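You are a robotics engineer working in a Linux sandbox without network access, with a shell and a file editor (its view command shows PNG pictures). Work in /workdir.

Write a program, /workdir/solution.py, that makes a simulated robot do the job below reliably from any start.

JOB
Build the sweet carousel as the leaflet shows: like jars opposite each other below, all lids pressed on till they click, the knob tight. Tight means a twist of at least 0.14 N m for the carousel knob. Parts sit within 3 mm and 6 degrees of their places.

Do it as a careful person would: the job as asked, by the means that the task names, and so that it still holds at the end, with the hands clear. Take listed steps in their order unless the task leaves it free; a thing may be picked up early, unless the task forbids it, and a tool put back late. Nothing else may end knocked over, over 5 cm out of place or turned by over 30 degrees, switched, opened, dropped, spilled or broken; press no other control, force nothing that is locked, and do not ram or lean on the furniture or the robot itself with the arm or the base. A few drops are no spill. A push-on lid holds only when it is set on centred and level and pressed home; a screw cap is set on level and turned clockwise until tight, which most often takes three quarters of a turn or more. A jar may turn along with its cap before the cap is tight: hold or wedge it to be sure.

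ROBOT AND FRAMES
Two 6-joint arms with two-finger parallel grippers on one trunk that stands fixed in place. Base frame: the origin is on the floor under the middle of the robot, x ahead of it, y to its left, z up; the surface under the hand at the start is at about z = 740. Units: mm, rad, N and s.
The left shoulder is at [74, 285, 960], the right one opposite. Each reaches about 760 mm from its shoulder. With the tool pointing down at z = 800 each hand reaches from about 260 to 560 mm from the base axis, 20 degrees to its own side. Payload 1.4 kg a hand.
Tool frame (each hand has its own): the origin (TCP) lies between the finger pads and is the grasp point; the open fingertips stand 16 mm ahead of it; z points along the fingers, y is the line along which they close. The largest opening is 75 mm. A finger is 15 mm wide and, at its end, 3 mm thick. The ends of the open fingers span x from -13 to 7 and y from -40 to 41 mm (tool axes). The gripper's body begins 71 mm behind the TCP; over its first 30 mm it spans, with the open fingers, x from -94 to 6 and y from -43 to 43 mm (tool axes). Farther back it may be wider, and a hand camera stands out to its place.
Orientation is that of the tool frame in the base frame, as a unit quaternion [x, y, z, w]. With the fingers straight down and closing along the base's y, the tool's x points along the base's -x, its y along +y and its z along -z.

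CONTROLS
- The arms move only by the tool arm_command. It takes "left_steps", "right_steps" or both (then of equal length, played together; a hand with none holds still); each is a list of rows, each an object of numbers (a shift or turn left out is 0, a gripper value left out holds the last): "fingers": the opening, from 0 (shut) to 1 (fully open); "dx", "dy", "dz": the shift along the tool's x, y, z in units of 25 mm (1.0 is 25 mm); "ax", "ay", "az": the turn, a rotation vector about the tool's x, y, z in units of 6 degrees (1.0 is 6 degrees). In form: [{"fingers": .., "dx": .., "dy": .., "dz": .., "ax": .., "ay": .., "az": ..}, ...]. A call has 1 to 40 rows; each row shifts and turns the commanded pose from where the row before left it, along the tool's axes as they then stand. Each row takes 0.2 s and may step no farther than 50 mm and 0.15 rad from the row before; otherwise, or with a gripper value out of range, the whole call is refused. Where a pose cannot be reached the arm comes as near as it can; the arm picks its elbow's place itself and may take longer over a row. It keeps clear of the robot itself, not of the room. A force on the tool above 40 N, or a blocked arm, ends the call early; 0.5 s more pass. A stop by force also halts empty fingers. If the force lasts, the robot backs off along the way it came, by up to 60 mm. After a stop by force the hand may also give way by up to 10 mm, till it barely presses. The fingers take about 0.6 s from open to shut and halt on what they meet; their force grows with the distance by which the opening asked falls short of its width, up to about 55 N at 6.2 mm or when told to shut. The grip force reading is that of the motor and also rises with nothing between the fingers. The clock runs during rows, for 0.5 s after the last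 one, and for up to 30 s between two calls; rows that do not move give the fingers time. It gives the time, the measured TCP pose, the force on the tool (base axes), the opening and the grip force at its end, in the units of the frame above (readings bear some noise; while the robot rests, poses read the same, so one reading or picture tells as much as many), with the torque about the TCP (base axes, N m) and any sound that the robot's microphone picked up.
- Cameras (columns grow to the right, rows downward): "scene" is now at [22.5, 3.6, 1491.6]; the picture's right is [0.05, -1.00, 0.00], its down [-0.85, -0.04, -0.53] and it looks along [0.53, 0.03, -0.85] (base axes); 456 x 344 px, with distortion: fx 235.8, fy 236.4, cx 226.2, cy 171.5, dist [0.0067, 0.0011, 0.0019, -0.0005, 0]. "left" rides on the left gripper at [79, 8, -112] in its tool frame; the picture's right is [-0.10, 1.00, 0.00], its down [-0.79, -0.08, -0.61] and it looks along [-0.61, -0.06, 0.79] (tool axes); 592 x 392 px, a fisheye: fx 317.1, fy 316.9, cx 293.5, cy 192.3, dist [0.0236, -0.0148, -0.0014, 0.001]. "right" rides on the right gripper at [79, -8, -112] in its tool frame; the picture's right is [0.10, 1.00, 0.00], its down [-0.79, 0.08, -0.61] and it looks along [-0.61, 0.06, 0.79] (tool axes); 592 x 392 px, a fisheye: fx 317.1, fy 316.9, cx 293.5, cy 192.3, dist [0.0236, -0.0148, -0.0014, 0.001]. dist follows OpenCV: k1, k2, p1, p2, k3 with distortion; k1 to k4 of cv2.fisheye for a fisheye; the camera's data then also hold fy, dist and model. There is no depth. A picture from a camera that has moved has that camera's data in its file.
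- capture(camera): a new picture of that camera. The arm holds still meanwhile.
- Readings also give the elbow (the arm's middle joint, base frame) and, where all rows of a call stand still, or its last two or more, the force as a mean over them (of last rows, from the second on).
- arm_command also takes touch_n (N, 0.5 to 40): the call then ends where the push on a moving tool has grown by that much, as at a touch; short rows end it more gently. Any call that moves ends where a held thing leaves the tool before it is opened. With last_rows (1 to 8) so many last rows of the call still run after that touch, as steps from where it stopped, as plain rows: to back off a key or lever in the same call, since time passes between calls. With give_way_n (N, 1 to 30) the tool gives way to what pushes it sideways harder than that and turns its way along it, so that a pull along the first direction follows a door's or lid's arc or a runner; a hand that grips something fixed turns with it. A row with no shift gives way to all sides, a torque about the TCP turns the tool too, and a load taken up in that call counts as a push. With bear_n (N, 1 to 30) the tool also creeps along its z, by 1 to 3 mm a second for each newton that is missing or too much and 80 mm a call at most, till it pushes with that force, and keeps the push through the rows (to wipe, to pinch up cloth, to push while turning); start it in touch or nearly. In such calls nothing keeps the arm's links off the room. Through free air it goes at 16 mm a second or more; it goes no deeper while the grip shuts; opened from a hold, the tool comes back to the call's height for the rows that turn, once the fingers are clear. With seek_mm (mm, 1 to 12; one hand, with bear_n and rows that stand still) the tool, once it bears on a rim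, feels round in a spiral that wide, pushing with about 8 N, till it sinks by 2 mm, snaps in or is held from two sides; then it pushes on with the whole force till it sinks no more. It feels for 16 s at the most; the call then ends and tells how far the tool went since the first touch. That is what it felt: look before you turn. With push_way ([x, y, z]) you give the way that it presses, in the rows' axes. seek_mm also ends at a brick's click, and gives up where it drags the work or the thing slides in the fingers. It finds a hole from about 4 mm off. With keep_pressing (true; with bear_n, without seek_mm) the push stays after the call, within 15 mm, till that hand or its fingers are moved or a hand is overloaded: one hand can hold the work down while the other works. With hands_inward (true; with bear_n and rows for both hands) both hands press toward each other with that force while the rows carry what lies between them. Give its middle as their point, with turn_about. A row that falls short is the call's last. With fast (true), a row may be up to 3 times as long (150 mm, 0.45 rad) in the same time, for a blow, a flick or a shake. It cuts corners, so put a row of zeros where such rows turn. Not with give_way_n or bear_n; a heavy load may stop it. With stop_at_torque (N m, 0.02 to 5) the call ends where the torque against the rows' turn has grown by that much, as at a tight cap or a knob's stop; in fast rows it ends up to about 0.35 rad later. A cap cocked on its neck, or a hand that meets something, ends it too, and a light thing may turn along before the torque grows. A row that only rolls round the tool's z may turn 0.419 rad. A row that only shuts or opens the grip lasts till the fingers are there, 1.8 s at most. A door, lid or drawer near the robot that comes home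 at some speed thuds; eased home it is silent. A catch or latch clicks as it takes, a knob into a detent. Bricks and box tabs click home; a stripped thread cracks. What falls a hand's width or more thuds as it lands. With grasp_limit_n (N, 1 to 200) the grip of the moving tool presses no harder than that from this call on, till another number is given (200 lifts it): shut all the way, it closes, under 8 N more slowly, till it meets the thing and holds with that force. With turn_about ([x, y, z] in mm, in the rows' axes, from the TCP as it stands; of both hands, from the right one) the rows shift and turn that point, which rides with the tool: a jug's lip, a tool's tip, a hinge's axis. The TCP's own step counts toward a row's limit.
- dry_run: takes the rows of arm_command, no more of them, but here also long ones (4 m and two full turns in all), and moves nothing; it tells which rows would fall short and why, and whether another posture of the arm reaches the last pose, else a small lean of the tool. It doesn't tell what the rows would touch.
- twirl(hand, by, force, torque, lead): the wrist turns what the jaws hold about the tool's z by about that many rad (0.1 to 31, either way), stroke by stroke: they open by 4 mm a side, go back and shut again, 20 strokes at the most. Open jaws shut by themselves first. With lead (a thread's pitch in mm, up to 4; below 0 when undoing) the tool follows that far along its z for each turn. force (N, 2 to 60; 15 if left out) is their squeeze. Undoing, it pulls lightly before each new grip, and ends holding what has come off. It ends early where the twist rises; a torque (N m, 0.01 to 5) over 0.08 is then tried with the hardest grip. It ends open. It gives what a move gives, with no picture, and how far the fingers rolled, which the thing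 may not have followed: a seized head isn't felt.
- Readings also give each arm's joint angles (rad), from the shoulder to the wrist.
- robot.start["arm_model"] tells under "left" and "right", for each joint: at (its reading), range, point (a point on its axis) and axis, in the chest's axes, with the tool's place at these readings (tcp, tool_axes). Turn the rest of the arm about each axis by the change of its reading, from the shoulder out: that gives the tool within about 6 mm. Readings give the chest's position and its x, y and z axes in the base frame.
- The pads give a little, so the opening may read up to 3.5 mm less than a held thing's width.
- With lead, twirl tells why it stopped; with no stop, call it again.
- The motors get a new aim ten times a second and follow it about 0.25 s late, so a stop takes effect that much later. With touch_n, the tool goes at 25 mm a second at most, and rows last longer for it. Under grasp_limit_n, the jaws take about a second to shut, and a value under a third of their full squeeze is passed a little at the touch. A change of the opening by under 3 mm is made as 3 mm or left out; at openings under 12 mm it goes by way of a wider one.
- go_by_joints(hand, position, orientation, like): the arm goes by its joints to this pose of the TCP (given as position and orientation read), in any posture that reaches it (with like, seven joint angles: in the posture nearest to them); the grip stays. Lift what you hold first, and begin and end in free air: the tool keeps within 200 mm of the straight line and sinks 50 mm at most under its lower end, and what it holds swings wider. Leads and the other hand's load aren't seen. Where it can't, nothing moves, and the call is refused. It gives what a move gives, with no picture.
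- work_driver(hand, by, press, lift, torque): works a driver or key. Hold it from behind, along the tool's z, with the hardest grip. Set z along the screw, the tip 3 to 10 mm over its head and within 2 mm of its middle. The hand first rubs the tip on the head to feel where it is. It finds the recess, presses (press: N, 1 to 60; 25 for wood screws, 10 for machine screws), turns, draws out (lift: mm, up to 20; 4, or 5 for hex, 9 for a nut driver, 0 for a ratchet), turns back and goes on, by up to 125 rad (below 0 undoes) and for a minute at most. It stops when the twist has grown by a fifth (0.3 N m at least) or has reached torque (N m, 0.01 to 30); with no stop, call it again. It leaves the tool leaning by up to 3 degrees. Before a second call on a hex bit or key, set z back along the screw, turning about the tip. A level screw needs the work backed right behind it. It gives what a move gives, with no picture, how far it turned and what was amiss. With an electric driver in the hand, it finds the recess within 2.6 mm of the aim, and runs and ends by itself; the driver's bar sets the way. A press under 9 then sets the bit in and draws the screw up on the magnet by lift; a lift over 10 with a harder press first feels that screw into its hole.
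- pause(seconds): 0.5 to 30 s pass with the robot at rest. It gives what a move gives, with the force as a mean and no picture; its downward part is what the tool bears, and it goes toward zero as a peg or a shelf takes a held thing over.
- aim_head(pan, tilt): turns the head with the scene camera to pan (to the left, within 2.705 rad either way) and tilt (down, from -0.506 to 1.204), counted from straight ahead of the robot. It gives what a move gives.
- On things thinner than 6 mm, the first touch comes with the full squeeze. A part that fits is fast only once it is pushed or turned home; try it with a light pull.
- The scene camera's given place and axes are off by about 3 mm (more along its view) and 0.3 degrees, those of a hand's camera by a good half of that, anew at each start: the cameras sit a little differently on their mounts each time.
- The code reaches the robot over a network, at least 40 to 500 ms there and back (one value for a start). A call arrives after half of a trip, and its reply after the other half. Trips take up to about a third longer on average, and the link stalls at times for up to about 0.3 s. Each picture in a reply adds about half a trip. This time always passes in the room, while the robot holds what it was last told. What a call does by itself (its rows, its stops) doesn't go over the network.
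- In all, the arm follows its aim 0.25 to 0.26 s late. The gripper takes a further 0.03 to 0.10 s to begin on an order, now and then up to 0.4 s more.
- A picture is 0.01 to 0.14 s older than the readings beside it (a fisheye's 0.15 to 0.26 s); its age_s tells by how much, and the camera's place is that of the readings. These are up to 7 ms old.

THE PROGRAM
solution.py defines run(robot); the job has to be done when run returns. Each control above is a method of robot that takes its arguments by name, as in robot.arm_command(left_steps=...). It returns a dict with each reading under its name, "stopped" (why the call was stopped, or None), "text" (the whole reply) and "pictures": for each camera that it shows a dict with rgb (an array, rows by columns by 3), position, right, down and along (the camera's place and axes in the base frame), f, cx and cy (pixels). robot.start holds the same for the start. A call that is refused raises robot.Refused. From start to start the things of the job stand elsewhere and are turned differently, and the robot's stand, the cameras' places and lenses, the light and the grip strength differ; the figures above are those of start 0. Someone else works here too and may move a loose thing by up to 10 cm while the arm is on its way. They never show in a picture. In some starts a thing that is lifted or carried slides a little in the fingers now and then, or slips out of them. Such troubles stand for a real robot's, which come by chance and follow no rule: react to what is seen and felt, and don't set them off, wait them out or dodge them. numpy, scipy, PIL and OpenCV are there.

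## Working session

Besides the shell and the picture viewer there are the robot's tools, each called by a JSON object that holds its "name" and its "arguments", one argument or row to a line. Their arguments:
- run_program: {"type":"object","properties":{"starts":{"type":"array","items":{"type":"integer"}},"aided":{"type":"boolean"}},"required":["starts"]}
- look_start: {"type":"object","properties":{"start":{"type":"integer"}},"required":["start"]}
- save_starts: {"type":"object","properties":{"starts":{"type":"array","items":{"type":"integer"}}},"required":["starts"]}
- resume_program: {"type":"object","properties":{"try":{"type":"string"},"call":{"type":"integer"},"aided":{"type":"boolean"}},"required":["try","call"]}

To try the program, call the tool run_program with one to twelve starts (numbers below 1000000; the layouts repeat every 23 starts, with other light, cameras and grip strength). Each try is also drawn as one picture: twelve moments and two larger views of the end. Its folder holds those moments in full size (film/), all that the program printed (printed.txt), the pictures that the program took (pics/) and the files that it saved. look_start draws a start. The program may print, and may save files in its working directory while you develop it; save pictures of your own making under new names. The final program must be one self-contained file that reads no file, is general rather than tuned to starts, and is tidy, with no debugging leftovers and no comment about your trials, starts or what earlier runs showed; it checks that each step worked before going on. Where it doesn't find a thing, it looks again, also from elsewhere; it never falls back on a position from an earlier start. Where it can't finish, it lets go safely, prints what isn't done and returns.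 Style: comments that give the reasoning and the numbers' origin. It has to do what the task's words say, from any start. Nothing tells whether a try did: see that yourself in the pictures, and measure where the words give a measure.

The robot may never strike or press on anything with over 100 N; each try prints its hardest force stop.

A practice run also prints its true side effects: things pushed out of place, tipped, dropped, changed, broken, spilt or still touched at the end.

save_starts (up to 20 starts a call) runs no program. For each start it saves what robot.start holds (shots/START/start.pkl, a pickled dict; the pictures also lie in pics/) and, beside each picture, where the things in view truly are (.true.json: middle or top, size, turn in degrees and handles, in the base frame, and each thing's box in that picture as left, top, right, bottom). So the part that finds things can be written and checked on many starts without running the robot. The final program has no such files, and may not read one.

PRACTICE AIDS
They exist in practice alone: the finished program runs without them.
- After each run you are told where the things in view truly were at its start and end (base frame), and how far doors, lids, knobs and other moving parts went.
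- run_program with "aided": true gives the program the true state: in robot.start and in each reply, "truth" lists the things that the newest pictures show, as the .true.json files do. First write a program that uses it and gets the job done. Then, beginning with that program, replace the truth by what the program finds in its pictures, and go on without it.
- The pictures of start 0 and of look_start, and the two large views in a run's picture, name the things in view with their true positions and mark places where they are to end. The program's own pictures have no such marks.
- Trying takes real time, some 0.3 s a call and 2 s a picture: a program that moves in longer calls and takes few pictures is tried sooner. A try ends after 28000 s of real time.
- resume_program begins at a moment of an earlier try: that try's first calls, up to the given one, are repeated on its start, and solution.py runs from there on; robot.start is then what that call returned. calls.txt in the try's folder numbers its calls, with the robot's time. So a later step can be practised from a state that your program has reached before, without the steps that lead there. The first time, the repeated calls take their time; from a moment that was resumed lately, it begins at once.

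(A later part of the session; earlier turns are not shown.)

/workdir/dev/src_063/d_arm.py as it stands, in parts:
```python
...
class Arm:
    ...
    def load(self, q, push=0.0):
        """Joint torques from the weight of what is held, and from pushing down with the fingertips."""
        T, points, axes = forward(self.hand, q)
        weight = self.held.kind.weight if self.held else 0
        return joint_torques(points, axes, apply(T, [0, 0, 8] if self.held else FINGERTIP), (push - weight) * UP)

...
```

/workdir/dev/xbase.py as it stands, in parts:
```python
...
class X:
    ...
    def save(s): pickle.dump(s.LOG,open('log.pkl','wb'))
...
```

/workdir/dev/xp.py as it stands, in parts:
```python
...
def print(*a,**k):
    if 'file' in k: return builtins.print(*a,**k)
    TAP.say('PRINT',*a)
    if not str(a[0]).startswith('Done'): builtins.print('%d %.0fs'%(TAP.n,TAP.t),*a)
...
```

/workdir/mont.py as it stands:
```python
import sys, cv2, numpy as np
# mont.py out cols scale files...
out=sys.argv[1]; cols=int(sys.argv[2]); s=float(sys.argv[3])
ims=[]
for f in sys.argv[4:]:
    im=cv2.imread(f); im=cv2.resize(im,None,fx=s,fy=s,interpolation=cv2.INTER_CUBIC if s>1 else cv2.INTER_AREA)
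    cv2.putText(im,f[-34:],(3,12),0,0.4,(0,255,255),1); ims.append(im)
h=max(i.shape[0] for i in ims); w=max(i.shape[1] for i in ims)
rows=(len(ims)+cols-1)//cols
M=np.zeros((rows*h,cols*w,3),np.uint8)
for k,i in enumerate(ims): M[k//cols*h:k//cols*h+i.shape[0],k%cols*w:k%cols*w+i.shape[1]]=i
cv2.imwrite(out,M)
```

{"name": "run_program", "arguments": {
  "starts": [2001,2002,2003,2004,2005,2006,2007,2008,2009,2010,2011,2012]
}}

```text
start 2001: the program ran to its end; ended at 1409 s after 571 calls; force stops 0; side effects: none; picture: runs/064_start2001/film.png
truly, at the start (base frame, mm): carousel foot middle [530.0, -7.0, 850.0], turned -87.0 degrees; nylon washer middle [340.0, 21.0, 744.0], turned 62.0 degrees; large carousel tier middle [510.0, 402.0, 755.0], turned -21.0 degrees; lemon drop jar middle [576.0, 141.0, 774.0], turned -69.0 degrees; grape drop jar middle [609.0, -131.0, 774.0], turned -95.0 degrees; lemon drop jar middle [499.0, -400.0, 774.0], turned -90.0 degrees; grape drop jar middle [559.0, -501.0, 774.0], turned 8.0 degrees; small carousel tier middle [363.0, 173.0, 770.0], turned -90.0 degrees; mint drop jar middle [589.0, -389.0, 768.0], turned -18.0 degrees; mint drop jar middle [530.0, -186.0, 768.0], turned 95.0 degrees; mint drop jar middle [350.0, -338.0, 768.0], turned 18.0 degrees; spindle sleeve middle [310.0, -91.0, 777.0], turned 125.0 degrees; large jar lid middle [397.0, -143.0, 747.0], turned -179.0 degrees; large jar lid middle [512.0, -280.0, 747.0], turned -71.0 degrees; large jar lid middle [425.0, -243.0, 747.0], turned 22.0 degrees; large jar lid middle [354.0, -422.0, 747.0], turned 66.0 degrees
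truly, at the end (base frame, mm): carousel foot middle [530.0, -7.0, 850.0], turned -87.0 degrees; large carousel tier middle [531.0, -7.0, 798.0], turned -26.0 degrees; lemon drop jar middle [472.0, -28.0, 820.0], turned -36.0 degrees; grape drop jar middle [509.0, 53.0, 820.0], turned 74.0 degrees; lemon drop jar middle [591.0, 14.0, 821.0], turned 109.0 degrees; grape drop jar middle [553.0, -66.0, 820.0], turned 91.0 degrees; small carousel tier middle [531.0, -7.0, 918.0], turned -99.0 degrees; mint drop jar middle [489.0, -39.0, 919.0], turned 91.0 degrees; mint drop jar middle [527.0, 45.0, 919.0], turned 150.0 degrees; mint drop jar middle [580.0, -28.0, 919.0], turned -113.0 degrees; spindle sleeve middle [531.0, -7.0, 850.0], turned 52.0 degrees; large jar lid middle [591.0, 14.0, 854.0], turned 126.0 degrees; large jar lid middle [509.0, 53.0, 853.0], turned -101.0 degrees; large jar lid middle [472.0, -28.0, 853.0], turned 86.0 degrees; small jar lid middle [527.0, 45.0, 946.0], turned 112.0 degrees; small jar lid middle [580.0, -28.0, 947.0], turned -163.0 degrees
Done: the washer.
Done: the large tier.
Done: the large jars.
Done: the white lids.
Done: the sleeve.
Done: the small tier.
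Done: the knob.
Done: the mint jars.
Done: the blue lids.

start 2002: the program ran to its end; ended at 1418 s after 565 calls; force stops 0; side effects: none; picture: runs/064_start2002/film.png
truly, at the start (base frame, mm): carousel foot middle [455.0, 7.0, 850.0], turned -95.0 degrees; nylon washer middle [295.0, -109.0, 744.0], turned -68.0 degrees; large carousel tier middle [393.0, 415.0, 755.0], turned 43.0 degrees; lemon drop jar middle [468.0, -126.0, 774.0], turned -102.0 degrees; grape drop jar middle [508.0, -234.0, 774.0], turned -65.0 degrees; lemon drop jar middle [474.0, -326.0, 774.0], turned -92.0 degrees; grape drop jar middle [503.0, -420.0, 774.0], turned -88.0 degrees; small carousel tier middle [260.0, 171.0, 770.0], turned -89.0 degrees; mint drop jar middle [359.0, -117.0, 768.0], turned 169.0 degrees; mint drop jar middle [332.0, -476.0, 768.0], turned -106.0 degrees; mint drop jar middle [395.0, -242.0, 768.0], turned -63.0 degrees; spindle sleeve middle [437.0, 209.0, 777.0], turned -53.0 degrees; large jar lid middle [293.0, -211.0, 747.0], turned -4.0 degrees; large jar lid middle [277.0, 17.0, 747.0], turned 21.0 degrees; large jar lid middle [386.0, -349.0, 747.0], turned 34.0 degrees; large jar lid middle [225.0, -294.0, 747.0], turned -180.0 degrees
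truly, at the end (base frame, mm): large carousel tier middle [456.0, 7.0, 798.0], turned -2.0 degrees; lemon drop jar middle [503.0, 49.0, 821.0], turned 83.0 degrees; grape drop jar middle [412.0, 54.0, 820.0], turned 8.0 degrees; lemon drop jar middle [410.0, -37.0, 820.0], turned -41.0 degrees; small carousel tier middle [455.0, 7.0, 918.0], turned 59.0 degrees; mint drop jar middle [507.0, 21.0, 919.0], turned 12.0 degrees; mint drop jar middle [420.0, 45.0, 919.0], turned -76.0 degrees; mint drop jar middle [442.0, -43.0, 919.0], turned 82.0 degrees; large jar lid middle [412.0, 54.0, 854.0], turned -145.0 degrees; large jar lid middle [410.0, -38.0, 853.0], turned 55.0 degrees; small jar lid middle [442.0, -43.0, 946.0], turned 170.0 degrees; small jar lid middle [507.0, 21.0, 947.0], turned 74.0 degrees; small jar lid middle [420.0, 45.0, 947.0], turned -119.0 degrees; carousel knob middle [455.0, 7.0, 965.0], turned -4.0 degrees
Done: the washer.
Done: the large tier.
Done: the large jars.
Done: the white lids.
Done: the sleeve.
Done: the small tier.
Done: the knob.
Done: the mint jars.
Done: the blue lids.

start 2003: the program ran to its end; ended at 1589 s after 595 calls; force stops 0; side effects: none; picture: runs/064_start2003/film.png
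truly, at the start (base frame, mm): carousel foot middle [398.0, 98.0, 850.0], turned -91.0 degrees; nylon washer middle [515.0, 207.0, 744.0], turned 112.0 degrees; large carousel tier middle [390.0, 435.0, 755.0], turned -87.0 degrees; lemon drop jar middle [507.0, -40.0, 774.0], turned -126.0 degrees; grape drop jar middle [448.0, -137.0, 774.0], turned -86.0 degrees; lemon drop jar middle [333.0, -33.0, 774.0], turned 157.0 degrees; grape drop jar middle [469.0, -364.0, 774.0], turned -11.0 degrees; small carousel tier middle [275.0, 268.0, 770.0], turned -90.0 degrees; mint drop jar middle [300.0, -362.0, 768.0], turned 17.0 degrees; mint drop jar middle [353.0, -131.0, 768.0], turned -177.0 degrees; mint drop jar middle [424.0, -250.0, 768.0], turned 121.0 degrees; spindle sleeve middle [426.0, 240.0, 777.0], turned -176.0 degrees; large jar lid middle [271.0, 92.0, 747.0], turned -35.0 degrees; large jar lid middle [251.0, -234.0, 747.0], turned -151.0 degrees; large jar lid middle [506.0, -275.0, 747.0], turned 57.0 degrees; large jar lid middle [332.0, -236.0, 747.0], turned -129.0 degrees
truly, at the end (base frame, mm): carousel foot middle [398.0, 98.0, 850.0], turned -91.0 degrees; large carousel tier middle [399.0, 99.0, 798.0], turned -171.0 degrees; lemon drop jar middle [347.0, 137.0, 820.0], turned -81.0 degrees; grape drop jar middle [360.0, 47.0, 820.0], turned -21.0 degrees; lemon drop jar middle [449.0, 61.0, 820.0], turned -67.0 degrees; grape drop jar middle [437.0, 150.0, 820.0], turned -84.0 degrees; small carousel tier middle [399.0, 99.0, 918.0], turned 42.0 degrees; mint drop jar middle [375.0, 145.0, 919.0], turned 65.0 degrees; mint drop jar middle [371.0, 55.0, 919.0], turned -43.0 degrees; mint drop jar middle [451.0, 97.0, 919.0], turned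 -17.0 degrees; spindle sleeve middle [398.0, 98.0, 850.0], turned 157.0 degrees; large jar lid middle [360.0, 47.0, 853.0], turned 142.0 degrees; large jar lid middle [436.0, 150.0, 853.0], turned -29.0 degrees; large jar lid middle [347.0, 137.0, 853.0], turned -155.0 degrees; small jar lid middle [451.0, 97.0, 948.0], turned -14.0 degrees; small jar lid middle [371.0, 55.0, 946.0], turned 148.0 degrees
Done: the washer.
Done: the large tier.
Done: the large jars.
Done: the white lids.
Done: the sleeve.
Done: the small tier.
Done: the knob.
Done: the mint jars.
Done: the blue lids.

start 2004: the program ran to its end; ended at 1510 s after 600 calls; force stops 0; side effects: none; picture: runs/064_start2004/film.png
truly, at the start (base frame, mm): carousel foot middle [510.0, 93.0, 850.0], turned -88.0 degrees; nylon washer middle [306.0, 11.0, 744.0], turned -45.0 degrees; large carousel tier middle [418.0, 506.0, 755.0], turned 83.0 degrees; lemon drop jar middle [503.0, -133.0, 774.0], turned 49.0 degrees; grape drop jar middle [595.0, -141.0, 774.0], turned -25.0 degrees; lemon drop jar middle [598.0, -240.0, 774.0], turned -69.0 degrees; grape drop jar middle [486.0, -358.0, 774.0], turned -95.0 degrees; small carousel tier middle [400.0, 280.0, 770.0], turned -84.0 degrees; mint drop jar middle [539.0, -48.0, 768.0], turned -94.0 degrees; mint drop jar middle [410.0, -219.0, 768.0], turned -158.0 degrees; mint drop jar middle [501.0, -255.0, 768.0], turned -138.0 degrees; spindle sleeve middle [676.0, 73.0, 777.0], turned -28.0 degrees; large jar lid middle [377.0, 126.0, 747.0], turned 54.0 degrees; large jar lid middle [404.0, -136.0, 747.0], turned 153.0 degrees; large jar lid middle [360.0, -302.0, 747.0], turned -67.0 degrees; large jar lid middle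 [309.0, -140.0, 747.0], turned 62.0 degrees
truly, at the end (base frame, mm): large carousel tier middle [570.0, 167.0, 798.0], turned -49.0 degrees; lemon drop jar middle [574.0, 230.0, 820.0], turned 37.0 degrees; grape drop jar middle [507.0, 172.0, 820.0], turned 3.0 degrees; lemon drop jar middle [565.0, 104.0, 821.0], turned 26.0 degrees; small carousel tier middle [570.0, 167.0, 918.0], turned 57.0 degrees; mint drop jar middle [621.0, 178.0, 919.0], turned 58.0 degrees; mint drop jar middle [554.0, 117.0, 919.0], turned -56.0 degrees; mint drop jar middle [535.0, 206.0, 919.0], turned 158.0 degrees; large jar lid middle [565.0, 104.0, 854.0], turned -49.0 degrees; large jar lid middle [574.0, 230.0, 853.0], turned -152.0 degrees; large jar lid middle [507.0, 172.0, 853.0], turned 12.0 degrees; small jar lid middle [554.0, 117.0, 947.0], turned -70.0 degrees; small jar lid middle [621.0, 178.0, 947.0], turned -87.0 degrees; small jar lid middle [535.0, 206.0, 946.0], turned -59.0 degrees; carousel knob middle [569.0, 167.0, 965.0], turned -170.0 degrees
Done: the washer.
Done: the large tier.
Done: the large jars.
Done: the white lids.
Done: the sleeve.
Done: the small tier.
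Done: the knob.
Done: the mint jars.
Done: the blue lids.

start 2005: the program ran to its end; ended at 1435 s after 626 calls; force stops 0; side effects: none; picture: runs/064_start2005/film.png
truly, at the start (base frame, mm): carousel foot middle [493.0, 33.0, 850.0], turned -83.0 degrees; nylon washer middle [296.0, 106.0, 744.0], turned -81.0 degrees; large carousel tier middle [383.0, 448.0, 755.0], turned 173.0 degrees; lemon drop jar middle [466.0, -118.0, 774.0], turned -90.0 degrees; grape drop jar middle [626.0, 32.0, 774.0], turned 99.0 degrees; lemon drop jar middle [375.0, -158.0, 774.0], turned 129.0 degrees; grape drop jar middle [538.0, -306.0, 774.0], turned -62.0 degrees; small carousel tier middle [336.0, 226.0, 770.0], turned -91.0 degrees; mint drop jar middle [543.0, -141.0, 768.0], turned -23.0 degrees; mint drop jar middle [460.0, -209.0, 768.0], turned -101.0 degrees; mint drop jar middle [418.0, -433.0, 768.0], turned -130.0 degrees; spindle sleeve middle [486.0, 182.0, 777.0], turned -131.0 degrees; large jar lid middle [239.0, -146.0, 747.0], turned 161.0 degrees; large jar lid middle [276.0, -234.0, 747.0], turned -167.0 degrees; large jar lid middle [500.0, -407.0, 747.0], turned -166.0 degrees; large jar lid middle [277.0, -308.0, 747.0], turned 44.0 degrees
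truly, at the end (base frame, mm): carousel foot middle [493.0, 33.0, 850.0], turned -84.0 degrees; large carousel tier middle [494.0, 34.0, 798.0], turned 164.0 degrees; lemon drop jar middle [550.0, 65.0, 820.0], turned 77.0 degrees; grape drop jar middle [463.0, 89.0, 820.0], turned 111.0 degrees; lemon drop jar middle [438.0, 3.0, 820.0], turned -159.0 degrees; grape drop jar middle [525.0, -21.0, 820.0], turned 9.0 degrees; small carousel tier middle [494.0, 34.0, 918.0], turned 30.0 degrees; mint drop jar middle [545.0, 21.0, 919.0], turned -179.0 degrees; mint drop jar middle [457.0, -4.0, 919.0], turned 36.0 degrees; mint drop jar middle [481.0, 84.0, 919.0], turned -130.0 degrees; spindle sleeve middle [493.0, 33.0, 850.0], turned -143.0 degrees; large jar lid middle [463.0, 89.0, 853.0], turned -50.0 degrees; large jar lid middle [550.0, 65.0, 854.0], turned 38.0 degrees; large jar lid middle [438.0, 3.0, 853.0], turned 17.0 degrees; small jar lid middle [545.0, 21.0, 946.0], turned 110.0 degrees; small jar lid middle [481.0, 84.0, 946.0], turned -116.0 degrees
Done: the washer.
Done: the large tier.
Done: the large jars.
Done: the white lids.
Done: the sleeve.
Done: the small tier.
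Trying again, as can't find the knob.
Done: the knob.
Done: the mint jars.
Done: the blue lids.

start 2006: the program ran to its end; ended at 1497 s after 609 calls; force stops 0; side effects: none; picture: runs/064_start2006/film.png
truly, at the start (base frame, mm): carousel foot middle [577.0, 131.0, 850.0], turned -85.0 degrees; nylon washer middle [541.0, 268.0, 744.0], turned -108.0 degrees; large carousel tier middle [500.0, 548.0, 755.0], turned -11.0 degrees; lemon drop jar middle [760.0, 120.0, 774.0], turned 173.0 degrees; grape drop jar middle [651.0, -133.0, 774.0], turned -84.0 degrees; lemon drop jar middle [508.0, -308.0, 774.0], turned -53.0 degrees; grape drop jar middle [648.0, -284.0, 774.0], turned -95.0 degrees; small carousel tier middle [415.0, 325.0, 770.0], turned -88.0 degrees; mint drop jar middle [567.0, -2.0, 768.0], turned -101.0 degrees; mint drop jar middle [407.0, -258.0, 768.0], turned -152.0 degrees; mint drop jar middle [526.0, -198.0, 768.0], turned -174.0 degrees; spindle sleeve middle [610.0, -70.0, 777.0], turned -144.0 degrees; large jar lid middle [429.0, -133.0, 747.0], turned 130.0 degrees; large jar lid middle [331.0, -61.0, 747.0], turned -70.0 degrees; large jar lid middle [328.0, 25.0, 747.0], turned -174.0 degrees; large jar lid middle [404.0, 35.0, 747.0], turned -12.0 degrees
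truly, at the end (base frame, mm): large carousel tier middle [578.0, 131.0, 798.0], turned -55.0 degrees; lemon drop jar middle [590.0, 193.0, 820.0], turned 178.0 degrees; lemon drop jar middle [566.0, 69.0, 821.0], turned 42.0 degrees; grape drop jar middle [516.0, 143.0, 820.0], turned -19.0 degrees; small carousel tier middle [578.0, 130.0, 918.0], turned 53.0 degrees; mint drop jar middle [546.0, 173.0, 919.0], turned 137.0 degrees; mint drop jar middle [558.0, 82.0, 919.0], turned -50.0 degrees; mint drop jar middle [630.0, 137.0, 919.0], turned 10.0 degrees; large jar lid middle [566.0, 69.0, 854.0], turned -99.0 degrees; large jar lid middle [590.0, 193.0, 853.0], turned 172.0 degrees; large jar lid middle [516.0, 144.0, 853.0], turned 110.0 degrees; small jar lid middle [558.0, 82.0, 947.0], turned 60.0 degrees; small jar lid middle [546.0, 173.0, 946.0], turned 161.0 degrees; small jar lid middle [630.0, 137.0, 947.0], turned 7.0 degrees; carousel knob middle [577.0, 131.0, 965.0], turned -65.0 degrees
Done: the washer.
Done: the large tier.
Done: the large jars.
Done: the white lids.
Done: the sleeve.
Done: the small tier.
Done: the knob.
Done: the mint jars.
Done: the blue lids.

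start 2007: the program ran to its end; ended at 1636 s after 639 calls; force stops 0; side effects: none; picture: runs/064_start2007/film.png
truly, at the start (base frame, mm): carousel foot middle [609.0, 93.0, 850.0], turned -88.0 degrees; nylon washer middle [633.0, 321.0, 744.0], turned -161.0 degrees; large carousel tier middle [513.0, 498.0, 755.0], turned 109.0 degrees; lemon drop jar middle [604.0, -44.0, 774.0], turned -155.0 degrees; grape drop jar middle [641.0, -141.0, 774.0], turned -102.0 degrees; lemon drop jar middle [655.0, -241.0, 774.0], turned -78.0 degrees; grape drop jar middle [662.0, -351.0, 774.0], turned -50.0 degrees; small carousel tier middle [416.0, 274.0, 770.0], turned -91.0 degrees; mint drop jar middle [555.0, -296.0, 768.0], turned -21.0 degrees; mint drop jar middle [530.0, -137.0, 768.0], turned -85.0 degrees; mint drop jar middle [546.0, -204.0, 768.0], turned -89.0 degrees; spindle sleeve middle [456.0, 27.0, 777.0], turned -36.0 degrees; large jar lid middle [426.0, 99.0, 747.0], turned -74.0 degrees; large jar lid middle [499.0, -60.0, 747.0], turned 110.0 degrees; large jar lid middle [408.0, -304.0, 747.0], turned 142.0 degrees; large jar lid middle [552.0, -407.0, 747.0], turned 128.0 degrees
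truly, at the end (base frame, mm): large carousel tier middle [610.0, 93.0, 798.0], turned -61.0 degrees; lemon drop jar middle [593.0, 31.0, 820.0], turned -114.0 degrees; lemon drop jar middle [627.0, 153.0, 820.0], turned -167.0 degrees; grape drop jar middle [549.0, 110.0, 820.0], turned -71.0 degrees; small carousel tier middle [609.0, 92.0, 918.0], turned -165.0 degrees; mint drop jar middle [609.0, 40.0, 919.0], turned 80.0 degrees; mint drop jar middle [563.0, 118.0, 919.0], turned -75.0 degrees; mint drop jar middle [655.0, 118.0, 919.0], turned -160.0 degrees; large jar lid middle [593.0, 31.0, 854.0], turned 4.0 degrees; large jar lid middle [549.0, 110.0, 853.0], turned -161.0 degrees; large jar lid middle [627.0, 154.0, 853.0], turned 45.0 degrees; small jar lid middle [609.0, 40.0, 947.0], turned 113.0 degrees; small jar lid middle [563.0, 118.0, 946.0], turned -35.0 degrees; small jar lid middle [655.0, 118.0, 947.0], turned 175.0 degrees; carousel knob middle [609.0, 93.0, 965.0], turned -139.0 degrees
Done: the washer.
Done: the large tier.
Done: the large jars.
Done: the white lids.
Done: the sleeve.
Done: the small tier.
Done: the knob.
Done: the mint jars.
Done: the blue lids.

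start 2008: the program ran to its end; ended at 1567 s after 625 calls; force stops 0; side effects: none; picture: runs/064_start2008/film.png
truly, at the start (base frame, mm): carousel foot middle [502.0, 162.0, 850.0], turned -85.0 degrees; nylon washer middle [292.0, 140.0, 744.0], turned 88.0 degrees; large carousel tier middle [418.0, 495.0, 755.0], turned -73.0 degrees; lemon drop jar middle [443.0, 22.0, 774.0], turned -167.0 degrees; grape drop jar middle [458.0, -82.0, 774.0], turned -166.0 degrees; lemon drop jar middle [567.0, -154.0, 774.0], turned -99.0 degrees; grape drop jar middle [533.0, -253.0, 774.0], turned 93.0 degrees; small carousel tier middle [312.0, 290.0, 770.0], turned -87.0 degrees; mint drop jar middle [555.0, 300.0, 768.0], turned -49.0 degrees; mint drop jar middle [264.0, -71.0, 768.0], turned -167.0 degrees; mint drop jar middle [390.0, -197.0, 768.0], turned 68.0 degrees; spindle sleeve middle [373.0, 105.0, 777.0], turned -180.0 degrees; large jar lid middle [538.0, 9.0, 747.0], turned 89.0 degrees; large jar lid middle [531.0, -341.0, 747.0], turned -101.0 degrees; large jar lid middle [342.0, -66.0, 747.0], turned 21.0 degrees; large jar lid middle [249.0, -173.0, 747.0], turned -145.0 degrees
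truly, at the end (base frame, mm): large carousel tier middle [503.0, 162.0, 798.0], turned -151.0 degrees; lemon drop jar middle [442.0, 179.0, 820.0], turned -150.0 degrees; grape drop jar middle [519.0, 223.0, 820.0], turned -156.0 degrees; grape drop jar middle [484.0, 102.0, 820.0], turned 176.0 degrees; small carousel tier middle [503.0, 162.0, 918.0], turned -28.0 degrees; mint drop jar middle [452.0, 174.0, 919.0], turned 38.0 degrees; mint drop jar middle [539.0, 200.0, 919.0], turned 55.0 degrees; mint drop jar middle [519.0, 112.0, 919.0], turned -150.0 degrees; large jar lid middle [484.0, 102.0, 853.0], turned 165.0 degrees; large jar lid middle [442.0, 179.0, 853.0], turned -161.0 degrees; large jar lid middle [519.0, 223.0, 853.0], turned 76.0 degrees; small jar lid middle [539.0, 200.0, 947.0], turned 153.0 degrees; small jar lid middle [519.0, 112.0, 947.0], turned 125.0 degrees; small jar lid middle [452.0, 174.0, 946.0], turned -136.0 degrees; carousel knob middle [502.0, 162.0, 965.0], turned -17.0 degrees
Done: the washer.
Done: the large tier.
Done: the large jars.
Done: the white lids.
Done: the sleeve.
Done: the small tier.
Done: the knob.
Done: the mint jars.
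Done: the blue lids.

start 2009: the program ran to its end; ended at 1486 s after 589 calls; force stops 0; side effects: none; picture: runs/064_start2009/film.png
truly, at the start (base frame, mm): carousel foot middle [496.0, 92.0, 850.0], turned -90.0 degrees; nylon washer middle [365.0, 24.0, 744.0], turned -129.0 degrees; large carousel tier middle [458.0, 442.0, 755.0], turned -82.0 degrees; lemon drop jar middle [539.0, -41.0, 774.0], turned -97.0 degrees; grape drop jar middle [564.0, -152.0, 774.0], turned -105.0 degrees; lemon drop jar middle [527.0, -241.0, 774.0], turned 127.0 degrees; grape drop jar middle [532.0, -368.0, 774.0], turned 166.0 degrees; small carousel tier middle [325.0, 268.0, 770.0], turned -90.0 degrees; mint drop jar middle [450.0, -56.0, 768.0], turned 123.0 degrees; mint drop jar middle [446.0, -187.0, 768.0], turned -17.0 degrees; mint drop jar middle [348.0, -80.0, 768.0], turned 172.0 degrees; spindle sleeve middle [464.0, 210.0, 777.0], turned 120.0 degrees; large jar lid middle [246.0, -127.0, 747.0], turned -180.0 degrees; large jar lid middle [251.0, 127.0, 747.0], turned -34.0 degrees; large jar lid middle [235.0, -35.0, 747.0], turned -80.0 degrees; large jar lid middle [442.0, -278.0, 747.0], turned -101.0 degrees
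truly, at the end (base frame, mm): carousel foot middle [496.0, 92.0, 850.0], turned -90.0 degrees; large carousel tier middle [496.0, 92.0, 798.0], turned 114.0 degrees; lemon drop jar middle [556.0, 69.0, 820.0], turned 13.0 degrees; grape drop jar middle [473.0, 33.0, 820.0], turned -29.0 degrees; lemon drop jar middle [437.0, 116.0, 820.0], turned 134.0 degrees; grape drop jar middle [519.0, 151.0, 821.0], turned 172.0 degrees; small carousel tier middle [496.0, 92.0, 918.0], turned 34.0 degrees; mint drop jar middle [480.0, 142.0, 919.0], turned 70.0 degrees; mint drop jar middle [549.0, 84.0, 919.0], turned -169.0 degrees; mint drop jar middle [463.0, 52.0, 919.0], turned -55.0 degrees; spindle sleeve middle [496.0, 92.0, 850.0], turned 141.0 degrees; large jar lid middle [519.0, 151.0, 854.0], turned 59.0 degrees; large jar lid middle [473.0, 33.0, 853.0], turned 111.0 degrees; large jar lid middle [437.0, 115.0, 853.0], turned 71.0 degrees; small jar lid middle [549.0, 83.0, 947.0], turned -45.0 degrees; small jar lid middle [480.0, 142.0, 947.0], turned -73.0 degrees
Done: the washer.
Done: the large tier.
Done: the large jars.
Done: the white lids.
Done: the sleeve.
Done: the small tier.
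Done: the knob.
Done: the mint jars.
Done: the blue lids.

start 2010: the program ran to its end; ended at 1557 s after 591 calls; force stops 0; side effects: none; picture: runs/064_start2010/film.png
truly, at the start (base frame, mm): carousel foot middle [553.0, 153.0, 850.0], turned -89.0 degrees; nylon washer middle [547.0, 353.0, 744.0], turned -149.0 degrees; large carousel tier middle [414.0, 558.0, 755.0], turned -88.0 degrees; lemon drop jar middle [593.0, 0.0, 774.0], turned -111.0 degrees; grape drop jar middle [604.0, -90.0, 774.0], turned -83.0 degrees; lemon drop jar middle [523.0, -102.0, 774.0], turned 1.0 degrees; grape drop jar middle [489.0, -341.0, 774.0], turned -4.0 degrees; small carousel tier middle [420.0, 348.0, 770.0], turned -92.0 degrees; mint drop jar middle [423.0, 25.0, 768.0], turned 37.0 degrees; mint drop jar middle [357.0, 137.0, 768.0], turned 81.0 degrees; mint drop jar middle [538.0, -240.0, 768.0], turned 36.0 degrees; spindle sleeve middle [321.0, 27.0, 777.0], turned -162.0 degrees; large jar lid middle [373.0, -216.0, 747.0], turned 98.0 degrees; large jar lid middle [313.0, -307.0, 747.0], turned -35.0 degrees; large jar lid middle [366.0, -71.0, 747.0], turned 124.0 degrees; large jar lid middle [399.0, -283.0, 747.0], turned -91.0 degrees
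truly, at the end (base frame, mm): large carousel tier middle [553.0, 153.0, 798.0], turned -145.0 degrees; grape drop jar middle [565.0, 215.0, 821.0], turned -93.0 degrees; lemon drop jar middle [491.0, 164.0, 820.0], turned 50.0 degrees; grape drop jar middle [542.0, 91.0, 820.0], turned 91.0 degrees; small carousel tier middle [553.0, 154.0, 918.0], turned -27.0 degrees; mint drop jar middle [571.0, 103.0, 919.0], turned -153.0 degrees; mint drop jar middle [502.0, 166.0, 919.0], turned 170.0 degrees; mint drop jar middle [589.0, 192.0, 920.0], turned -50.0 degrees; large jar lid middle [565.0, 215.0, 854.0], turned -157.0 degrees; large jar lid middle [542.0, 90.0, 853.0], turned -116.0 degrees; large jar lid middle [491.0, 164.0, 853.0], turned 80.0 degrees; small jar lid middle [502.0, 166.0, 946.0], turned 109.0 degrees; small jar lid middle [570.0, 103.0, 946.0], turned -37.0 degrees; small jar lid middle [589.0, 192.0, 947.0], turned -124.0 degrees; carousel knob middle [553.0, 153.0, 965.0], turned -9.0 degrees
Done: the washer.
Done: the large tier.
Done: the large jars.
Done: the white lids.
Done: the sleeve.
Done: the small tier.
Done: the knob.
Done: the mint jars.
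Done: the blue lids.

start 2011: the program ran to its end; ended at 1354 s after 598 calls; force stops 0; side effects: none; picture: runs/064_start2011/film.png
truly, at the start (base frame, mm): carousel foot middle [470.0, 50.0, 850.0], turned -90.0 degrees; nylon washer middle [315.0, 95.0, 744.0], turned 76.0 degrees; large carousel tier middle [422.0, 396.0, 755.0], turned -73.0 degrees; lemon drop jar middle [555.0, -83.0, 774.0], turned -97.0 degrees; grape drop jar middle [424.0, -413.0, 774.0], turned -140.0 degrees; lemon drop jar middle [493.0, -260.0, 774.0], turned 6.0 degrees; grape drop jar middle [455.0, -76.0, 774.0], turned -101.0 degrees; small carousel tier middle [325.0, 218.0, 770.0], turned -90.0 degrees; mint drop jar middle [431.0, -168.0, 768.0], turned 91.0 degrees; mint drop jar middle [672.0, 60.0, 768.0], turned 70.0 degrees; mint drop jar middle [563.0, -388.0, 768.0], turned -35.0 degrees; spindle sleeve middle [301.0, -12.0, 777.0], turned -123.0 degrees; large jar lid middle [222.0, 29.0, 747.0], turned 54.0 degrees; large jar lid middle [252.0, -234.0, 747.0], turned -116.0 degrees; large jar lid middle [376.0, -324.0, 747.0], turned -178.0 degrees; large jar lid middle [282.0, -120.0, 747.0], turned -10.0 degrees
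truly, at the end (base frame, mm): carousel foot middle [470.0, 50.0, 850.0], turned -90.0 degrees; large carousel tier middle [471.0, 50.0, 798.0], turned -83.0 degrees; lemon drop jar middle [510.0, 101.0, 820.0], turned 91.0 degrees; grape drop jar middle [521.0, 11.0, 820.0], turned 10.0 degrees; lemon drop jar middle [432.0, 0.0, 820.0], turned 29.0 degrees; grape drop jar middle [421.0, 91.0, 820.0], turned 100.0 degrees; small carousel tier middle [471.0, 50.0, 918.0], turned -85.0 degrees; mint drop jar middle [453.0, 99.0, 919.0], turned 97.0 degrees; mint drop jar middle [523.0, 43.0, 919.0], turned -73.0 degrees; mint drop jar middle [438.0, 10.0, 919.0], turned 13.0 degrees; spindle sleeve middle [470.0, 50.0, 850.0], turned -120.0 degrees; large jar lid middle [432.0, 0.0, 853.0], turned -166.0 degrees; large jar lid middle [421.0, 91.0, 853.0], turned 51.0 degrees; large jar lid middle [510.0, 101.0, 854.0], turned 50.0 degrees; small jar lid middle [453.0, 99.0, 947.0], turned -24.0 degrees; small jar lid middle [523.0, 43.0, 946.0], turned -85.0 degrees
Done: the washer.
Done: the large tier.
Done: the large jars.
Done: the white lids.
Done: the sleeve.
Done: the small tier.
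Done: the knob.
Done: the mint jars.
Done: the blue lids.

start 2012: the program ran to its end; ended at 1420 s after 642 calls; force stops 0; side effects: none; picture: runs/064_start2012/film.png
truly, at the start (base frame, mm): carousel foot middle [403.0, 474.0, 850.0], turned -45.0 degrees; nylon washer middle [353.0, 241.0, 744.0], turned -66.0 degrees; large carousel tier middle [101.0, 752.0, 755.0], turned 21.0 degrees; lemon drop jar middle [598.0, 423.0, 774.0], turned -129.0 degrees; grape drop jar middle [498.0, 304.0, 774.0], turned -113.0 degrees; lemon drop jar middle [655.0, 314.0, 774.0], turned -39.0 degrees; grape drop jar middle [661.0, 114.0, 774.0], turned -109.0 degrees; small carousel tier middle [190.0, 510.0, 770.0], turned -41.0 degrees; mint drop jar middle [506.0, 561.0, 768.0], turned -130.0 degrees; mint drop jar middle [741.0, 266.0, 768.0], turned -125.0 degrees; mint drop jar middle [573.0, 345.0, 768.0], turned -54.0 degrees; spindle sleeve middle [520.0, 438.0, 777.0], turned 39.0 degrees; large jar lid middle [403.0, 206.0, 747.0], turned -131.0 degrees; large jar lid middle [293.0, 398.0, 747.0], turned -146.0 degrees; large jar lid middle [587.0, 230.0, 747.0], turned 21.0 degrees; large jar lid middle [449.0, 119.0, 747.0], turned -14.0 degrees
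truly, at the end (base frame, mm): carousel foot middle [403.0, 474.0, 850.0], turned -45.0 degrees; large carousel tier middle [404.0, 474.0, 798.0], turned 65.0 degrees; lemon drop jar middle [382.0, 533.0, 820.0], turned 83.0 degrees; grape drop jar middle [343.0, 453.0, 820.0], turned -120.0 degrees; lemon drop jar middle [426.0, 415.0, 820.0], turned 28.0 degrees; small carousel tier middle [403.0, 474.0, 918.0], turned 46.0 degrees; mint drop jar middle [377.0, 520.0, 919.0], turned 170.0 degrees; mint drop jar middle [456.0, 476.0, 919.0], turned 112.0 degrees; mint drop jar middle [378.0, 428.0, 919.0], turned 50.0 degrees; large jar lid middle [426.0, 415.0, 853.0], turned -85.0 degrees; large jar lid middle [343.0, 452.0, 853.0], turned -26.0 degrees; small jar lid middle [456.0, 476.0, 946.0], turned 7.0 degrees; small jar lid middle [378.0, 428.0, 946.0], turned 74.0 degrees; small jar lid middle [377.0, 520.0, 947.0], turned -64.0 degrees; carousel knob middle [403.0, 474.0, 965.0], turned -163.0 degrees
Done: the washer.
Done: the large tier.
Trying again, as the left arm was stopped: stopped in row 8 (left hand): the held thing left the tool; the commanded pose is now the measured one.
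Done: the large jars.
Done: the white lids.
Done: the sleeve.
Done: the small tier.
Done: the knob.
Trying again, as the left arm was stopped: stopped in row 5 (left hand): the held thing left the tool; the commanded pose is now the measured one.
Once more, as the mint jar catches on its way down.
Done: the mint jars.
Done: the blue lids.
```

```bash
cd /workdir && cmp solution.py dev/safe_063.py && python - <<'E'
from PIL import Image, ImageDraw
import glob
out=Image.new('RGB',(1280,960))
for i,k in enumerate(range(2001,2013)):
    f=sorted(glob.glob(f'runs/064_start{k}/film/*.png'))[-1]
    im=Image.open(f).convert('RGB');W,H=im.size
    c=im.crop((int(W*.25),int(H*.12),int(W*.75),int(H*.92))).resize((320,320),Image.LANCZOS)
    ImageDraw.Draw(c).text((4,4),str(k),fill=(255,255,0))
    out.paste(c,((i%4)*320,(i//4)*320))
out.save('v/b.png')
out=Image.new('RGB',(1280,800))
fs=sorted(glob.glob('runs/064_start2004/film/*.png'))[:4]+sorted(glob.glob('runs/064_start2005/film/*.png'))[0:12:3]
for i,f in enumerate(fs):
    im=Image.open(f).convert('RGB');W,H=im.size
    c=im.crop((int(W*.3),int(H*.12),int(W*.7),int(H*.92))).resize((320,400),Image.LANCZOS)
    ImageDraw.Draw(c).text((4,4),f[14:18]+' '+f.split('/')[-1],fill=(255,255,0))
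    out.paste(c,((i%4)*320,(i//4)*400))
out.save('v/a.png')
E
ls runs/064_start2005/pics/*.png | xargs -n1 basename | sed 's/.png//' | awk -F_ '$1>330&&$1<520' | tr '\n' ' '
```

```text
332_left 337_left 338_scene 340_left 341_scene 349_left 351_left 353_left 358_left 359_scene 361_left 362_scene 370_left 371_scene 373_left 375_left 377_scene 379_left 381_left 383_left 385_left 387_left 391_right 393_right 395_right 397_right 399_right 402_scene 405_scene 408_left 409_scene 411_left 413_left 416_left 422_left 429_left 431_left 436_left 438_left 449_left 451_left 473_left 493_left 514_left 
```

View /workdir/v/b.png

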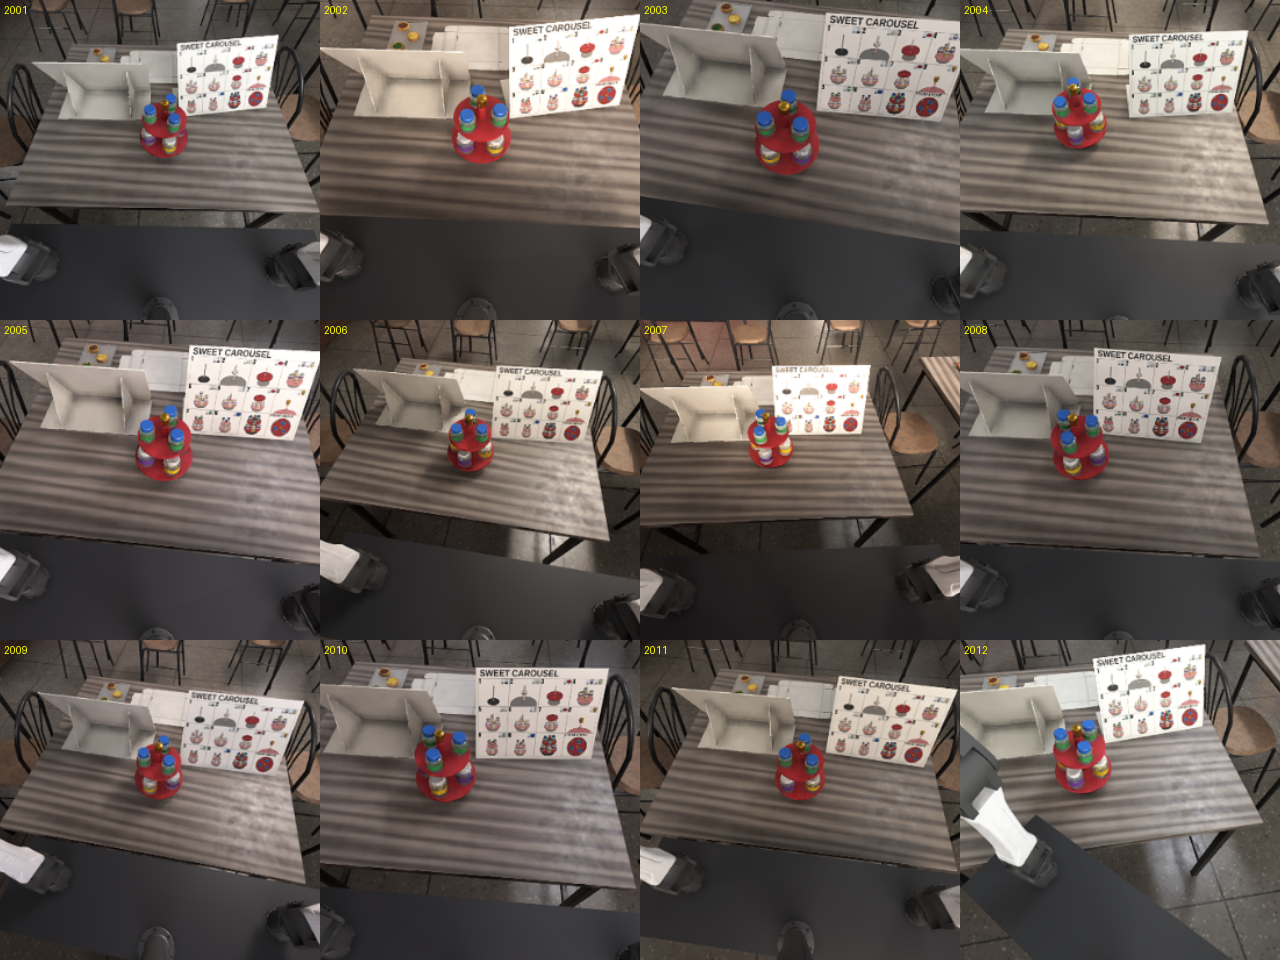

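View /workdir/v/a.png

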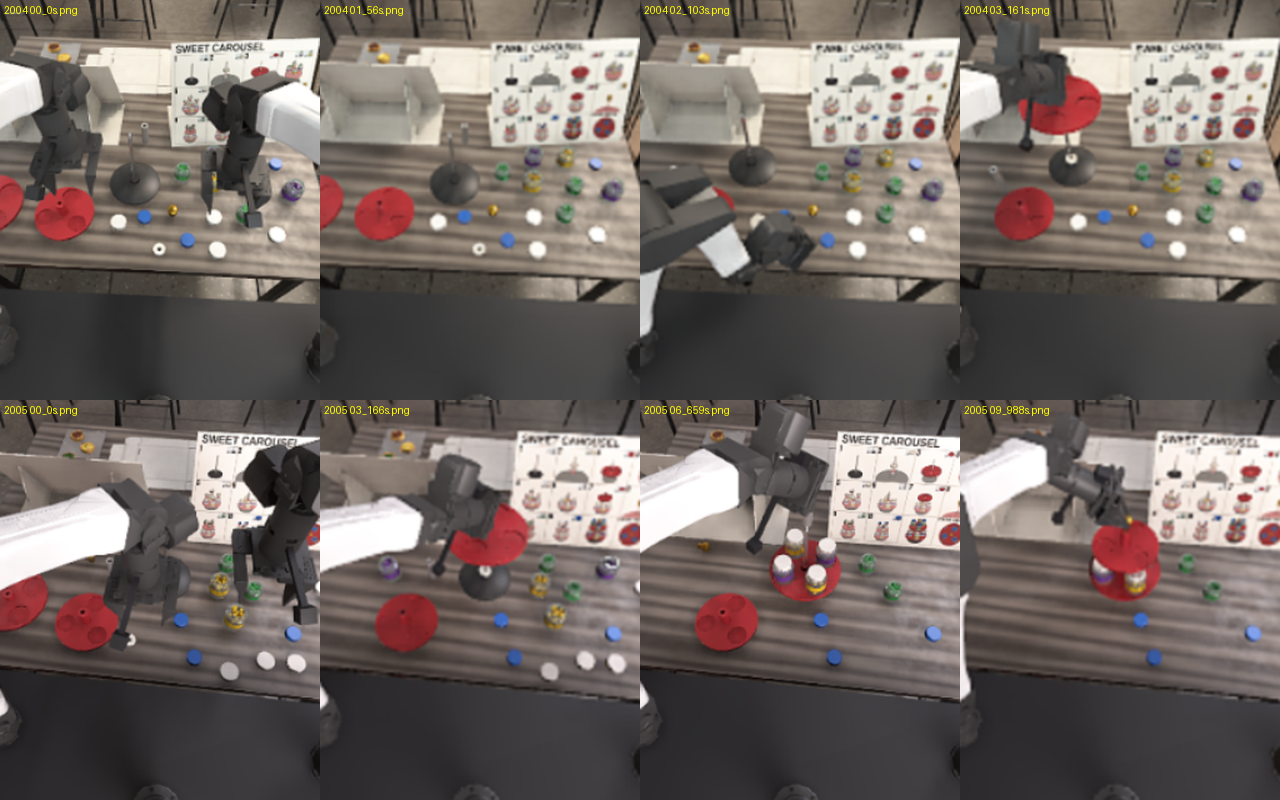

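```bash
cd /workdir && python - <<'E'
import json,glob,numpy as np
C=np.array([[-0.10,1.0,0.0],[-0.79,-0.08,-0.61],[-0.61,-0.06,0.79]])
fs=[f for f in sorted(glob.glob('runs/064_start2004/pics/*_left.json')) if 18<int(f.split('/')[-1][:3])<52]
for f in fs:
    d=json.load(open(f)); p=np.array(d['position']); R=np.array([d['right'],d['down'],d['along']]).T@C
    print(f.split('/')[-1],'tcp',(p-R@np.array([79,8,-112])).round())
open('/tmp/fs','w').write(' '.join(f[:-4]+'png' for f in fs[:9]))
E
sed -n 15,44p runs/064_start2004/calls.txt | tr '\n' ';'; python mont.py v/a.png 3 0.6 $(cat /tmp/fs)
```

```text
023_left.json tcp [586. 151. 867.]
025_left.json tcp [664.  80. 842.]
032_left.json tcp [489. 376. 838.]
040_left.json tcp [298.  11. 855.]
042_left.json tcp [296.  14. 792.]
049_left.json tcp [ 505.   92. 1013.]
15 63.6 s arm_command;16 63.9 s capture;17 66.5 s arm_command;18 66.7 s capture;19 68.9 s arm_command;20 70.8 s arm_command;21 73.2 s arm_command;22 78.5 s arm_command;23 78.7 s capture;24 80.7 s arm_command;25 82.3 s arm_command;26 83.6 s arm_command;27 85.6 s arm_command;28 97.0 s arm_command;29 97.2 s capture;30 101.2 s arm_command;31 101.4 s capture;32 103.5 s arm_command;33 105.5 s arm_command;34 107.5 s arm_command;35 112.5 s arm_command;36 112.8 s capture;37 113.3 s capture;38 117.8 s arm_command;39 118.1 s capture;40 118.6 s capture;41 120.4 s arm_command;42 122.0 s arm_command;43 123.6 s arm_command;44 125.2 s arm_command;
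```

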